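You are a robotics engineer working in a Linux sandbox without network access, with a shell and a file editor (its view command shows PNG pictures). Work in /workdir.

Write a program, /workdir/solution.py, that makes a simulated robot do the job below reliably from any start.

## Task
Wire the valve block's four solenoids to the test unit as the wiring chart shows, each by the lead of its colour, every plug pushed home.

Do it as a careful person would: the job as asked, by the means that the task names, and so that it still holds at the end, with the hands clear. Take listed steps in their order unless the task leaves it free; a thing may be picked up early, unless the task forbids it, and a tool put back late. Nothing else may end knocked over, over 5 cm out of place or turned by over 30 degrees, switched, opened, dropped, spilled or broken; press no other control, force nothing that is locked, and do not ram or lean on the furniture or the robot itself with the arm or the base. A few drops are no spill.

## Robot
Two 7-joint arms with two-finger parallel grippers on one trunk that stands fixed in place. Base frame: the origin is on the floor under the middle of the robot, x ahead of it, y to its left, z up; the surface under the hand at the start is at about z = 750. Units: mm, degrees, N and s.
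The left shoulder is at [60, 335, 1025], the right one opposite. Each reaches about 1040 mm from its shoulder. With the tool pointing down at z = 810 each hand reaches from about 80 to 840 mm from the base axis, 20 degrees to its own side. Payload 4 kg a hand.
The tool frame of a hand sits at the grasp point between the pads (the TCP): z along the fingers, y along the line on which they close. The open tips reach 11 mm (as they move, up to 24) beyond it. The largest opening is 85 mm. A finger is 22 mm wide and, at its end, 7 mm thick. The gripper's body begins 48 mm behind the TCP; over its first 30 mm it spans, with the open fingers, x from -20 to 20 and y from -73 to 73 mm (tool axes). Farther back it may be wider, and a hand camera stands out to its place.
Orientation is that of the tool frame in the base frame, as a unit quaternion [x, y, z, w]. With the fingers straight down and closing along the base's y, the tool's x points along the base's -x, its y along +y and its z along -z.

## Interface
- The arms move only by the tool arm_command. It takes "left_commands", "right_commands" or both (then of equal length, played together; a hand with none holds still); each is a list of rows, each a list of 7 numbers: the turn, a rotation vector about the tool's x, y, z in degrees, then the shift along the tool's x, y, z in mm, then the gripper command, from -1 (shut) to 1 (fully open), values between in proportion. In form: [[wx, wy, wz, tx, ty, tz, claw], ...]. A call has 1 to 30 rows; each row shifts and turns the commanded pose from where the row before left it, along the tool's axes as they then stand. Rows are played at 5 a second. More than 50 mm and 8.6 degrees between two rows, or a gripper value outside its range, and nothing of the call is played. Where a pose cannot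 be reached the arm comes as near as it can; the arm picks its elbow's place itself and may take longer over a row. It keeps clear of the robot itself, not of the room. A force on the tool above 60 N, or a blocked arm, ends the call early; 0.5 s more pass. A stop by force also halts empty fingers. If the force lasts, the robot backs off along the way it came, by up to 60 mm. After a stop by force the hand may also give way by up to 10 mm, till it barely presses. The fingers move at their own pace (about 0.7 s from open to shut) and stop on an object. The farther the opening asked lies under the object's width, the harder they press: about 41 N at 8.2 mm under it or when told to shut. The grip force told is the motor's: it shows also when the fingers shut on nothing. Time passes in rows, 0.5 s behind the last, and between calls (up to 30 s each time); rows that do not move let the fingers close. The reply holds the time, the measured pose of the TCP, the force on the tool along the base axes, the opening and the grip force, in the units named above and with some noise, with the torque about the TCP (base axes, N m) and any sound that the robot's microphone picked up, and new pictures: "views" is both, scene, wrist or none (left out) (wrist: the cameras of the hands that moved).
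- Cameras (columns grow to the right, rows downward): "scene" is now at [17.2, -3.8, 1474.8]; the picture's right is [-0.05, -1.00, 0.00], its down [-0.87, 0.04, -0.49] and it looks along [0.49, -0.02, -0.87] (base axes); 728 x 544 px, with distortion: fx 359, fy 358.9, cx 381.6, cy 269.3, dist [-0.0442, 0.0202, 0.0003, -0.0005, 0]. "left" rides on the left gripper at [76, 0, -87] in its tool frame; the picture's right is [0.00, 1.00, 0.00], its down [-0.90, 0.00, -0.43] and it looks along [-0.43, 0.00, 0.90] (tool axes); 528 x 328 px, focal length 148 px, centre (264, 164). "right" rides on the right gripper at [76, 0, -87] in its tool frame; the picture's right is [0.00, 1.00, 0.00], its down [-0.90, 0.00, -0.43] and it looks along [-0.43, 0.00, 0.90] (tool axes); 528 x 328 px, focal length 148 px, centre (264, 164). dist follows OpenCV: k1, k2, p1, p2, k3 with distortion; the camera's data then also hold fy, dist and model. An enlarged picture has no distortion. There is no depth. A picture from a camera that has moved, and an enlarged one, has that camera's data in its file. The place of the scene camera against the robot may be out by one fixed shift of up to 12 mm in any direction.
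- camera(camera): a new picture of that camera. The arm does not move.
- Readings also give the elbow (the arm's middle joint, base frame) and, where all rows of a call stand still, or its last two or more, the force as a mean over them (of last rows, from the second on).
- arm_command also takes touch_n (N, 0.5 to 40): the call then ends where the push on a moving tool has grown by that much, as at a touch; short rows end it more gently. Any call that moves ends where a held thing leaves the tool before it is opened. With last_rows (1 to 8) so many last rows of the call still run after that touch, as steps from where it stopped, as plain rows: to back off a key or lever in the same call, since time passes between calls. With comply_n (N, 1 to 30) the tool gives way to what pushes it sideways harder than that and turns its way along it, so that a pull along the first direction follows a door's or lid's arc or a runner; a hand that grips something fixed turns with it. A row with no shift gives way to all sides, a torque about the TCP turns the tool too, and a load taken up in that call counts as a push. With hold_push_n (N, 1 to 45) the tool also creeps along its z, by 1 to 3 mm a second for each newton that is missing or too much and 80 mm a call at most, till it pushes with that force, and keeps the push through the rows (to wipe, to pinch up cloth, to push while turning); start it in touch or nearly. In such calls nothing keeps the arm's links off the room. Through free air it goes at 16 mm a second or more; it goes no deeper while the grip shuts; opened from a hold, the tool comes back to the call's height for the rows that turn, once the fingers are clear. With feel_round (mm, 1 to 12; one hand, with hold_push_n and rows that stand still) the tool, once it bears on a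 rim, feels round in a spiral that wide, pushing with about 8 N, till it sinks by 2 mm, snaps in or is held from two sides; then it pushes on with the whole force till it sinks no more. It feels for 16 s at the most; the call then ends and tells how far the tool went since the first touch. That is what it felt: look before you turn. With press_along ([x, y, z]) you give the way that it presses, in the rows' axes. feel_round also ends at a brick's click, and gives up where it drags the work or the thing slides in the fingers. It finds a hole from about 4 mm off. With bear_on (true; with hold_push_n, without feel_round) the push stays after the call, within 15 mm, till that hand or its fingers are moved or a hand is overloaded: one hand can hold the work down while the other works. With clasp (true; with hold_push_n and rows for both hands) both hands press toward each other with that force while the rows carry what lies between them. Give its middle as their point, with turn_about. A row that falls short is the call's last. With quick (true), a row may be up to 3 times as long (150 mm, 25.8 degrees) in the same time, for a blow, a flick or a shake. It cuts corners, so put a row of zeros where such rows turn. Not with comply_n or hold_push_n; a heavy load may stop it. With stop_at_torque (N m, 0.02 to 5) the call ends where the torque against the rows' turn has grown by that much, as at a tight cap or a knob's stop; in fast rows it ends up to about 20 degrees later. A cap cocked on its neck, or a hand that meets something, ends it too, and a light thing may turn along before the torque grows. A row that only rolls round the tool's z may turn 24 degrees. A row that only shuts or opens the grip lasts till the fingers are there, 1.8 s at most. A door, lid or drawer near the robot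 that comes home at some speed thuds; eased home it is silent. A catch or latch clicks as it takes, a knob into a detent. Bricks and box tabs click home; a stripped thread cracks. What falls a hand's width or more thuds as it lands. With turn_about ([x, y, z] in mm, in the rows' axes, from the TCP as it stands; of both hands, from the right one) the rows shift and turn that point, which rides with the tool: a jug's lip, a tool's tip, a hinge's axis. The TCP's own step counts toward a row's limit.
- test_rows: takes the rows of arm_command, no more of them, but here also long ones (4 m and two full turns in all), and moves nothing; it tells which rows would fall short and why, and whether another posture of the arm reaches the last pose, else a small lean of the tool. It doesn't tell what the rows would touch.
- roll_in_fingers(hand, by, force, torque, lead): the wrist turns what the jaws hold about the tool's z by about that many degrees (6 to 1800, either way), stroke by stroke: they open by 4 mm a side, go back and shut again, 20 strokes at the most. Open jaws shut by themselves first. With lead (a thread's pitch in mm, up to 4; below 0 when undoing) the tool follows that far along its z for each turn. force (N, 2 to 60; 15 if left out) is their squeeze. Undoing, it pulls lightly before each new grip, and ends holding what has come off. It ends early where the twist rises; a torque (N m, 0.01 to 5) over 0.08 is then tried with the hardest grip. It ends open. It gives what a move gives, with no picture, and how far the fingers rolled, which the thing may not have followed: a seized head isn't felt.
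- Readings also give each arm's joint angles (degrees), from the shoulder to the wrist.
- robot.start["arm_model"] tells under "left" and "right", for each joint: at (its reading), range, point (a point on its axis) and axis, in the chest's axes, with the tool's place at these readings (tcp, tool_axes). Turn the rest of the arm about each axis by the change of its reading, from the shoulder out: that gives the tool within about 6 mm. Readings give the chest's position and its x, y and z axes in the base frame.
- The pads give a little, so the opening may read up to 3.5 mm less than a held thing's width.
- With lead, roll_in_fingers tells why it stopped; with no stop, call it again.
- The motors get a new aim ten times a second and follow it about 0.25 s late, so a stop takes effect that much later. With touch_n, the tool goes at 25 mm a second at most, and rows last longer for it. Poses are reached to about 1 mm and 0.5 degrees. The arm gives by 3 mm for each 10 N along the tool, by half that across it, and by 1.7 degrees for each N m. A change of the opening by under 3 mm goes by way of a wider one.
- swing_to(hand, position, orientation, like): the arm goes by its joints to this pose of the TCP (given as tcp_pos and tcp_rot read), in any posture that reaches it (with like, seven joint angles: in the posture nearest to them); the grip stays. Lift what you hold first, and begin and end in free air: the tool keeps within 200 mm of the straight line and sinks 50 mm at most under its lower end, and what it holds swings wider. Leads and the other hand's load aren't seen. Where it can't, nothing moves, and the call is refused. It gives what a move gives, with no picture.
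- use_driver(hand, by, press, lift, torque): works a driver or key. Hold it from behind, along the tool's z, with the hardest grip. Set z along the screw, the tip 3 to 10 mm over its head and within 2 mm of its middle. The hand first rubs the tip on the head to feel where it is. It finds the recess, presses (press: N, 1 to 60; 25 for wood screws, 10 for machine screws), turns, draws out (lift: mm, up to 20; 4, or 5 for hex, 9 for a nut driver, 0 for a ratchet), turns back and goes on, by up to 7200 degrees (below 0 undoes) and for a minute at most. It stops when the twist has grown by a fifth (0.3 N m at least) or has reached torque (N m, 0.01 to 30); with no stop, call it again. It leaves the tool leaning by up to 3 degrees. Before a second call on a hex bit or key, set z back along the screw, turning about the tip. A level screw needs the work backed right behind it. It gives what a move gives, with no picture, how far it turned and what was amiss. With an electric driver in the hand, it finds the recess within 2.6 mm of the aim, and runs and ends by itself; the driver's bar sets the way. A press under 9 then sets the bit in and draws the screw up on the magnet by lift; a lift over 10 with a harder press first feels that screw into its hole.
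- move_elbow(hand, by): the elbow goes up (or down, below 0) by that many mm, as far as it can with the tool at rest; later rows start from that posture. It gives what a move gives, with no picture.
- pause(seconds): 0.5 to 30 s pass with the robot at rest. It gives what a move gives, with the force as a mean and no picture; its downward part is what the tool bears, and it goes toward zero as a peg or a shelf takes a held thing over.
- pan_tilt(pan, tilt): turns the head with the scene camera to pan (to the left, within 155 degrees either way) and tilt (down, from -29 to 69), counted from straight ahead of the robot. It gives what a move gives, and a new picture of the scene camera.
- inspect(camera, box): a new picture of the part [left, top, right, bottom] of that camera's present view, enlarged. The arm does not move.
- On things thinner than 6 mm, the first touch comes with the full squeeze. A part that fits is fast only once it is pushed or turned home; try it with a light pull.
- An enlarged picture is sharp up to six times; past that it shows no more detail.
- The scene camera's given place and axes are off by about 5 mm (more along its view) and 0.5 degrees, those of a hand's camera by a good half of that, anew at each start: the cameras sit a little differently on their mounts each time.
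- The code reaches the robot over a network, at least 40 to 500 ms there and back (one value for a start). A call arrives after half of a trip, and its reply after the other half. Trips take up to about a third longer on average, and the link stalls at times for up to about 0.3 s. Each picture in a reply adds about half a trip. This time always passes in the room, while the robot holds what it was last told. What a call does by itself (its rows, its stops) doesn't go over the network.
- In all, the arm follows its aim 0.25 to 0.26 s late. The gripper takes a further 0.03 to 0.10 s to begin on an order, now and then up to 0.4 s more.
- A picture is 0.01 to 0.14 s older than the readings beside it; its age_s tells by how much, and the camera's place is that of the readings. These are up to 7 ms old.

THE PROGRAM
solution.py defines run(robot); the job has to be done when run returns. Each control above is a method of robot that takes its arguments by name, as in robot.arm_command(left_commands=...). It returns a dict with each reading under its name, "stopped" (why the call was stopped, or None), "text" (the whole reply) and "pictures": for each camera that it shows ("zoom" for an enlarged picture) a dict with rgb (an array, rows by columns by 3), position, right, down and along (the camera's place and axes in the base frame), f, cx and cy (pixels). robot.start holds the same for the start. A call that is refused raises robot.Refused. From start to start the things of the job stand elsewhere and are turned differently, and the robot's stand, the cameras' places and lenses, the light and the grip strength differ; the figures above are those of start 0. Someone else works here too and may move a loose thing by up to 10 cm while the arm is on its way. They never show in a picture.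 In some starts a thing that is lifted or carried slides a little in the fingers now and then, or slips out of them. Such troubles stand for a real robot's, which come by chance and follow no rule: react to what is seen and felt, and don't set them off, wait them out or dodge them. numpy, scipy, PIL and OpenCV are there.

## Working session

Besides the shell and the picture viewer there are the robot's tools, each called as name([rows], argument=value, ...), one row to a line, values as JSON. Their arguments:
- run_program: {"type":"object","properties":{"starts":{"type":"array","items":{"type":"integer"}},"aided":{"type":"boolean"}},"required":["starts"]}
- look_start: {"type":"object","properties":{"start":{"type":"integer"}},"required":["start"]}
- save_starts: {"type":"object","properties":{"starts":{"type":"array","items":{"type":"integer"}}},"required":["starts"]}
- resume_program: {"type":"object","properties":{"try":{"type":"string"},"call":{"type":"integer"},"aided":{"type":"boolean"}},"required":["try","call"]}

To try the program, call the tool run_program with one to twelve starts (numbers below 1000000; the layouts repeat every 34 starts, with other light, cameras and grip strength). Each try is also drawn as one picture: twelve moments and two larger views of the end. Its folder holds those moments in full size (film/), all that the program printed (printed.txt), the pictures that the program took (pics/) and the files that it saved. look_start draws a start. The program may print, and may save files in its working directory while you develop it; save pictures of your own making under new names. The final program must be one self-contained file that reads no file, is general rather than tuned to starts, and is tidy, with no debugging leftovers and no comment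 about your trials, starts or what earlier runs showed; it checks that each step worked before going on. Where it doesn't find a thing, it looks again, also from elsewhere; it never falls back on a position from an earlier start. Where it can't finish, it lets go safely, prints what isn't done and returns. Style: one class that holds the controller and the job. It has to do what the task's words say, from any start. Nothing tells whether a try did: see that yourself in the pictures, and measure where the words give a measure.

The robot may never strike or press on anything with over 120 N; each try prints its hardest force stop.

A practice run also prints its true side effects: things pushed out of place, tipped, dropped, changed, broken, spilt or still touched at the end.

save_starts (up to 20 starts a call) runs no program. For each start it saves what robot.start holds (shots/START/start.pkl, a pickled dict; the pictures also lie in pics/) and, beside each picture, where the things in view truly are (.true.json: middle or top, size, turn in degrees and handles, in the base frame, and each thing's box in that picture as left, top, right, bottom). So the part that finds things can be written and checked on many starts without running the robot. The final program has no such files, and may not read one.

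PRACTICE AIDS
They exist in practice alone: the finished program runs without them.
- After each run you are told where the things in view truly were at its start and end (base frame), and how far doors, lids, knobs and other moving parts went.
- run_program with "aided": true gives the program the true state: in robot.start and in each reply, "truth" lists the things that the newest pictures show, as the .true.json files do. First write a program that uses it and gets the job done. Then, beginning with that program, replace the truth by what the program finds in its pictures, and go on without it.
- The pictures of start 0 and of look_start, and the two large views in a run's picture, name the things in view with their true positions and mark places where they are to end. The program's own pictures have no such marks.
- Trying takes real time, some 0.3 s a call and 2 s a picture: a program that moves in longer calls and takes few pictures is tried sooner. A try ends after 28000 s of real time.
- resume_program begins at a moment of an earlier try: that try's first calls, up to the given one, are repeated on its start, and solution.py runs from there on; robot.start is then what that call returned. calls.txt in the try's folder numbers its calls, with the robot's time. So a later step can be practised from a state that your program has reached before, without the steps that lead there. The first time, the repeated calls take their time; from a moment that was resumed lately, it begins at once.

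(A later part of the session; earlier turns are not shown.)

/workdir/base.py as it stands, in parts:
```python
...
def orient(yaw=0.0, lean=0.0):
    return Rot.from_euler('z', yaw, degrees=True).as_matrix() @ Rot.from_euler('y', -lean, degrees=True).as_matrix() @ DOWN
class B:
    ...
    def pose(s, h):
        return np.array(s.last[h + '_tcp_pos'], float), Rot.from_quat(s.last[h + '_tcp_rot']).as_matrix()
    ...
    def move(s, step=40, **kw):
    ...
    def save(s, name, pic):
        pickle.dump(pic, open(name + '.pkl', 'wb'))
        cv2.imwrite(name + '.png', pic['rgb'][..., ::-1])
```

```bash
cd /workdir/runs/004_start0 && cut -c1-210 printed.txt | sed "s/\['stopped.*//" | head -44; python3 -c "
import cv2,numpy as np
I=[cv2.imread(f'{k}.png')[::-1,::-1] for k in 'abcdef']
cv2.imwrite('../../v/a.png',np.vstack([np.hstack(I[:3]),np.hstack(I[3:])]))
"
```

```text
[6, 0, 0] 36.6 [501.7, 164.4, 811.9] [0.002, 0.995, 0.0, 0.104] [-0.2, -0.4, -0.3] [-0.08, 0.05, -0.03] [0.01, -0.02, -0.03] 18.1 [] 
[{'name': 'red plug', 'centre': [508.0, 165.0, 792.0], 'size': [18.0, 16.0, 46.0], 'yaw': -90.0, 'tilt': 90, 'foot_top_z': [784.0, 800.0]}]
[1.5, 0, 0] 38.3 [502.8, 164.5, 812.0] [0.002, 0.995, 0.0, 0.104] [-0.3, 0.1, 0.1] [-0.16, -0.28, -0.01] [0.03, 0.02, 0.02] 18.1 [] 
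[1.5, 0, 0] 39.8 [504.6, 164.3, 811.9] [0.002, 0.995, 0.0, 0.104] [0.2, 0.3, 0.7] [0.06, -0.23, 0.32] [0.0, 0.01, -0.01] 18.1 [] 
[1.5, 0, 0] 41.2 [505.6, 164.3, 812.0] [0.002, 0.995, 0.0, 0.104] [0.1, -0.8, -0.3] [-0.54, 0.16, 0.08] [0.02, -0.02, 0.01] 18.1 [] 
[{'name': 'red plug', 'centre': [512.0, 164.0, 792.0], 'size': [18.0, 16.0, 46.0], 'yaw': -90.0, 'tilt': 90, 'foot_top_z': [784.0, 800.0]}]
[1.5, 0, 0] 42.9 [505.7, 164.5, 811.9] [0.003, 0.995, 0.0, 0.102] [-4.4, -0.3, 0.1] [-3.76, -0.77, 0.65] [0.0, 0.0, 0.01] 18.1 [] 
[1.5, 0, 0] 44.3 [505.8, 164.5, 811.6] [0.002, 0.995, 0.001, 0.101] [-5.4, 0.4, 0.5] [-5.71, 0.51, 0.88] [0.02, 0.09, 0.02] 18.1 [] 
[{'name': 'red plug', 'centre': [512.0, 164.0, 792.0], 'size': [18.0, 16.0, 46.0], 'yaw': -90.0, 'tilt': 90, 'foot_top_z': [784.0, 800.0]}]
[1.5, 0, 0] 46.0 [505.9, 164.8, 811.3] [0.003, 0.995, 0.0, 0.098] [-8.9, -0.1, 0.6] [-8.61, -0.93, 0.74] [-0.04, 0.13, 0.03] 18.1 [] 
[1.5, 0, 0] 47.5 [505.9, 164.7, 810.9] [0.002, 0.995, 0.002, 0.098] [-10.6, 1.7, 0.7] [-10.03, 0.3, 1.38] [0.0, 0.19, 0.03] 18.1 [] 
[1.5, 0, 0] 49.0 [506.3, 164.7, 810.6] [0.003, 0.995, 0.001, 0.095] [-13.5, 0.3, 1.2] [-12.87, -0.88, 0.88] [0.0, 0.23, 0.04] 18.1 [] 
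[1.5, 0, 0] 50.4 [506.4, 164.6, 810.3] [0.002, 0.996, 0.001, 0.094] [-15.0, 0.8, 1.3] [-14.99, 0.69, 1.61] [0.01, 0.25, 0.08] 18.1 [] 
[{'name': 'red plug', 'centre': [512.0, 165.0, 790.0], 'size': [18.0, 16.0, 46.0], 'yaw': -90.0, 'tilt': 89, 'foot_top_z': [782.0, 799.0]}]
[1.5, 0, 0] 52.1 [506.5, 164.6, 810.2] [0.003, 0.996, 0.001, 0.092] [-17.5, 0.2, 2.7] [-18.24, -0.25, 3.21] [0.03, 0.27, 0.05] 18.1 [] 
[1.5, 0, 0] 53.6 [506.5, 164.6, 810.2] [0.003, 0.996, 0.001, 0.092] [-21.0, 0.6, 4.8] [-20.2, 0.12, 3.8] [0.03, 0.31, 0.08] 18.1 [] 
[1.5, 0, 0] 55.1 [506.6, 164.3, 810.2] [0.002, 0.996, 0.003, 0.09] [-23.5, 2.5, 6.0] [-24.04, 1.61, 4.92] [0.04, 0.34, 0.09] 18.1 [] 
[1.5, 0, 0] 56.5 [515.7, 162.5, 811.9] [0.004, 0.995, 0.0, 0.098] [-10.4, -2.4, 2.5] [-20.56, -0.5, 5.16] [0.0, 0.13, 0.01] 18.1 ['heard: snap'] 
[{'name': 'red plug', 'centre': [522.0, 162.0, 792.0], 'size': [18.0, 16.0, 46.0], 'yaw': -90.0, 'tilt': 90, 'foot_top_z': [784.0, 800.0]}]
[1.5, 0, 0] 58.2 [515.7, 162.5, 811.9] [0.004, 0.995, 0.0, 0.098] [-11.4, -2.1, 2.2] [-11.97, -1.79, 2.36] [0.0, 0.12, 0.04] 18.1 [] 
[1.5, 0, 0] 59.7 [515.8, 162.5, 812.0] [0.003, 0.995, 0.001, 0.097] [-15.8, -2.2, 3.5] [-15.59, -1.02, 3.15] [-0.01, 0.12, 0.04] 18.1 [] 
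[1.5, 0, 0] 61.1 [515.8, 162.5, 812.0] [0.003, 0.995, 0.0, 0.096] [-18.4, -1.3, 3.2] [-17.9, -0.67, 3.86] [-0.03, 0.1, 0.07] 18.1 [] 
[1.5, 0, 0] 62.6 [515.8, 162.5, 812.0] [0.004, 0.995, 0.0, 0.095] [-19.8, -1.7, 4.9] [-19.81, -0.52, 4.18] [0.01, 0.09, 0.05] 18.1 [] 
[1.5, 0, 0] 64.1 [515.9, 162.5, 812.1] [0.004, 0.996, 0.001, 0.094] [-23.4, -0.1, 5.9] [-23.4, -0.24, 5.53] [0.0, 0.11, 0.1] 18.1 [] 
[1.5, 0, 0] 65.5 [515.9, 162.5, 812.1] [0.005, 0.996, 0.001, 0.093] [-24.7, -0.5, 5.6] [-24.98, -1.05, 5.84] [-0.05, 0.15, 0.08] 18.1 [] 
[1.5, 0, 0] 67.0 [516.0, 162.5, 812.1] [0.005, 0.996, 0.001, 0.092] [-27.8, -0.8, 6.4] [-28.27, -0.85, 7.07] [0.03, 0.22, 0.09] 18.1 [] 
[1.5, 0, 0] 68.4 [516.1, 162.5, 812.0] [0.005, 0.996, 0.002, 0.09] [-28.6, -0.3, 7.2] [-30.0, -0.34, 7.57] [-0.02, 0.23, 0.11] 18.1 [] 
[1.5, 0, 0] 69.9 [516.4, 162.5, 811.9] [0.005, 0.996, 0.002, 0.088] [-33.2, 0.9, 8.6] [-32.74, 0.0, 9.02] [0.03, 0.33, 0.08] 18.1 [] 
[{'name': 'red plug', 'centre': [522.0, 162.0, 792.0], 'size': [18.0, 16.0, 46.0], 'yaw': -90.0, 'tilt': 90, 'foot_top_z': [784.0, 800.0]}]
[-1.5, 0, 0] 71.6 [516.4, 162.5, 811.8] [0.004, 0.996, 0.002, 0.089] [-30.0, -0.7, 8.3] [-29.48, -0.25, 8.06] [0.0, 0.32, 0.11] 18.1 [] 
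[-1.5, 0, 0] 73.0 [516.4, 162.5, 811.8] [0.004, 0.996, 0.001, 0.089] [-27.8, -0.9, 7.0] [-27.84, -0.39, 7.04] [-0.01, 0.31, 0.09] 18.1 [] 
[-1.5, 0, 0] 74.5 [516.3, 162.5, 811.7] [0.004, 0.996, 0.001, 0.09] [-24.5, -0.8, 5.1] [-23.94, -1.13, 6.21] [-0.01, 0.38, 0.06] 18.1 [] 
[-1.5, 0, 0] 76.0 [516.3, 162.6, 811.7] [0.004, 0.996, 0.0, 0.091] [-21.5, -0.8, 5.0] [-22.43, -1.5, 5.55] [-0.01, 0.37, 0.05] 18.1 [] 
[-1.5, 0, 0] 77.4 [516.3, 162.6, 811.7] [0.004, 0.996, 0.0, 0.091] [-19.3, -2.1, 5.1] [-18.68, -1.74, 4.2] [0.0, 0.37, 0.09] 18.1 [] 
[-1.5, 0, 0] 78.8 [516.3, 162.6, 811.6] [0.004, 0.996, 0.0, 0.092] [-17.4, -2.0, 3.4] [-17.28, -1.77, 3.57] [-0.03, 0.38, 0.06] 18.1 [] 
[-1.5, 0, 0] 80.3 [516.2, 162.6, 811.6] [0.003, 0.996, 0.001, 0.094] [-14.0, -0.7, 2.9] [-13.9, -1.11, 2.87] [-0.02, 0.37, 0.07] 18.1 [] 
[-1.5, 0, 0] 81.7 [516.1, 162.6, 811.5] [0.003, 0.995, 0.0, 0.095] [-11.9, -1.5, 1.9] [-12.16, -1.25, 2.11] [-0.02, 0.35, 0.04] 18.1 [] 
[-1.5, 0, 0] 83.2 [516.1, 162.6, 811.5] [0.004, 0.995, 0.0, 0.096] [-9.1, -2.3, 2.8] [-10.2, -1.7, 1.52] [-0.05, 0.28, 0.01] 18.1 [] 
[-1.5, 0, 0] 84.7 [516.0, 162.6, 811.4] [0.003, 0.995, -0.001, 0.097] [-6.3, -1.9, 0.8] [-6.02, -2.58, 0.37] [-0.04, 0.21, -0.01] 18.1 [] 
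[-1.5, 0, 0] 86.1 [515.9, 162.7, 811.4] [0.003, 0.995, -0.001, 0.098] [-4.5, -2.2, -0.4] [-4.68, -2.84, -0.59] [-0.06, 0.2, -0.03] 18.1 [] 
[-1.5, 0, 0] 87.5 [515.8, 162.6, 811.1] [0.003, 0.995, -0.002, 0.101] [-1.5, -3.6, -1.3] [-1.18, -2.86, -1.27] [-0.06, 0.14, -0.01] 18.1 [] 
[-1.5, 0, 0] 89.0 [515.7, 162.6, 811.0] [0.003, 0.995, -0.002, 0.103] [2.0, -2.9, -2.5] [1.74, -2.62, -2.49] [-0.03, 0.1, -0.05] 18.1 [] 
[-1.5, 0, 0] 90.5 [515.6, 162.6, 811.0] [0.003, 0.995, -0.003, 0.104] [3.9, -3.6, -4.0] [3.45, -3.32, -3.3] [-0.07, 0.03, -0.03] 18.1 [] 
[-1.5, 0, 0] 92.0 [515.5, 162.7, 810.9] [0.003, 0.995, -0.003, 0.105] [4.4, -3.3, -3.4] [5.32, -3.38, -3.81] [-0.03, 0.0, -0.04] 18.1 [] 
```

View /workdir/v/a.png

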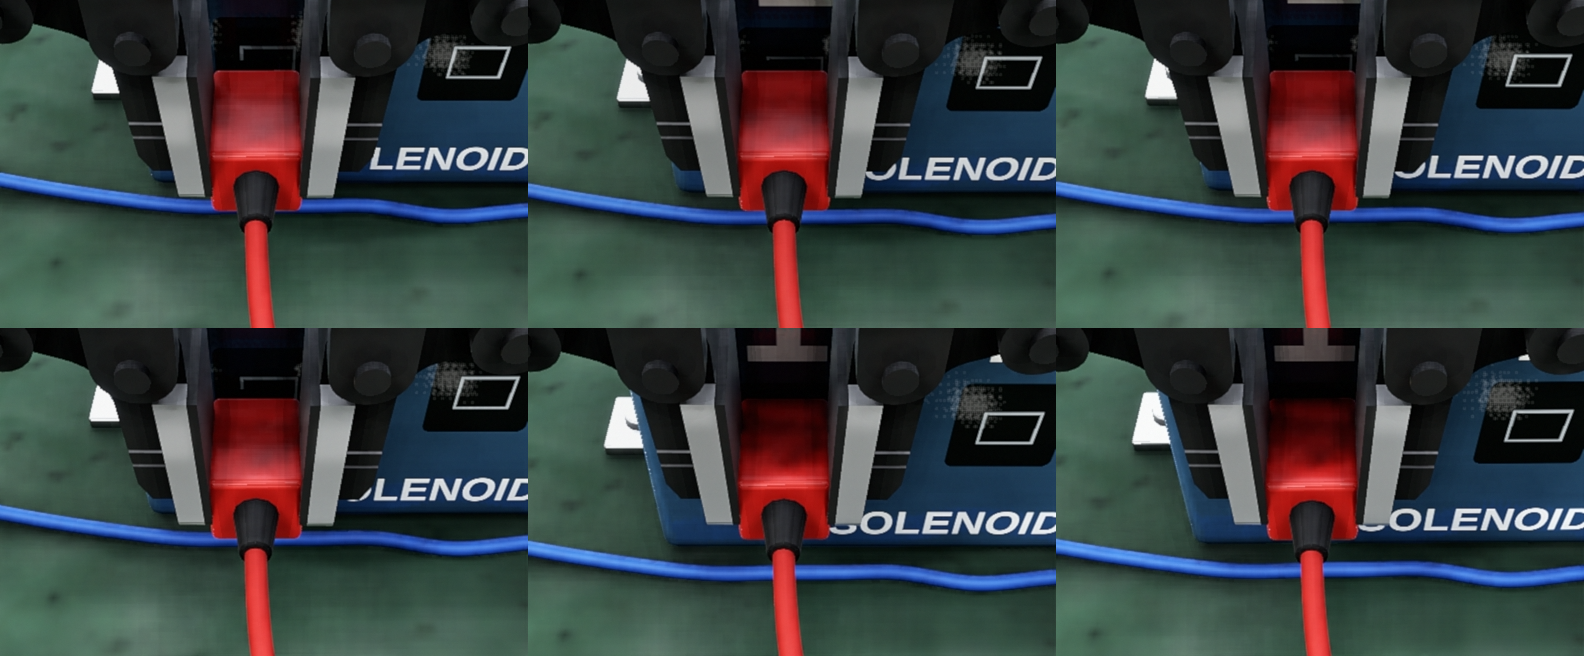

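```bash
cd /workdir && cat base.py > solution.py; cat >> solution.py <<'EOF'
def project(pic, P):
    d = np.asarray(P, float) - pic['position']
    z = d @ pic['along']
    return np.stack([pic['cx'] + pic['f'] * (d @ pic['right']) / z, pic['cy'] + pic['f'] * (d @ pic['down']) / z], -1)
def back(pic, u, v, z):
    d = pic['along'] + np.outer((u + .5 - pic['cx']) / pic['f'], pic['right']) + np.outer((v + .5 - pic['cy']) / pic['f'], pic['down'])
    return pic['position'] + d * ((z - pic['position'][2]) / d[:, 2:])
def box_for(pic, P):
    q = project(pic, P); H, W = pic['rgb'].shape[:2]
    return [int(max(0, q[:, 0].min())), int(max(0, q[:, 1].min())), int(min(W, q[:, 0].max() + 1)), int(min(H, q[:, 1].max() + 1))]
def run(robot):
    b = B(robot)
    b.move(left=([400, 420, 1080], orient()), right=([400, -440, 1080], orient()))
    sc = robot.pan_tilt(pan=0, tilt=55)['pictures']['scene']; b.save('scene', sc)
    z = robot.inspect(camera='scene', box=box_for(sc, [[200, 450, 750], [200, -550, 750], [700, 450, 750], [700, -550, 750]]))['pictures']['zoom']; b.save('bench', z)
    hsv = cv2.cvtColor(z['rgb'], cv2.COLOR_RGB2HSV)
    m = ((hsv[..., 0] > 95) & (hsv[..., 0] < 115) & (hsv[..., 1] > 70) & (hsv[..., 2] > 25)).astype(np.uint8)
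    m = cv2.morphologyEx(m, cv2.MORPH_OPEN, np.ones((7, 7)))
    n, lab, st, cen = cv2.connectedComponentsWithStats(m)
    k = max(range(1, n), key=lambda i: st[i, 4] * (back(z, cen[i, :1], cen[i, 1:], 820)[0, 0] < 700))
    c = back(z, cen[k, :1], cen[k, 1:], 835)[0]
    U = np.array([c[0] - 22, c[1], 792]); V = U + [0, -303, 5]
    print('U', U)
    M = (U + V) / 2
    b.save('units', robot.inspect(camera='scene', box=box_for(sc, [M + [0, 290, 0], M + [0, -290, 0], M + [-60, 0, -40], M + [260, 0, 240]]))['pictures']['zoom'])
    for nm, s in (('benchL', 1), ('benchR', -1)):
        b.save(nm, robot.inspect(camera='scene', box=box_for(sc, [[U[0] - 330, M[1] - s * 40, 750], [U[0] - 330, M[1] + s * 440, 750], [U[0] + 60, M[1], 750]]))['pictures']['zoom'])
    for i, (yaw, lean, dist) in enumerate([(0, 25, 240), (30, 22, 220), (0, 5, 230), (-30, 22, 220), (0, 28, 190)]):
        t = {}
        for h, C in (('left', U), ('right', V)):
            R = orient(yaw, lean)
            t[h] = (C - R @ np.array([-0.43, 0, 0.9]) * dist - R @ np.array([76, 0, -87]), R)
        b.move(**t)
        b.last = robot.arm_command(left_commands=[[0, 0, 0, 0, 0, 0, 1]], right_commands=[[0, 0, 0, 0, 0, 0, 1]])
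        print(b.last['left_joint angles'], b.last['right_joint angles'])
        for h, C in (('left', U), ('right', V)):
            p, R = b.pose(h)
            cam = dict(position=p + R @ [76, 0, -87], right=R[:, 1], down=R @ [-0.902, 0, -0.431], along=R @ [-0.431, 0, 0.902], f=147.6, cx=264, cy=164, rgb=np.zeros((328, 528)))
            b.save(f'{h}{i}', robot.inspect(camera=h, box=box_for(cam, [C + [0, 105, 20], C + [0, -105, -20], C + [0, 105, -20], C + [0, -105, 20]]))['pictures']['zoom'])
EOF
cp solution.py collect1.py
```

```text
(no output)
```

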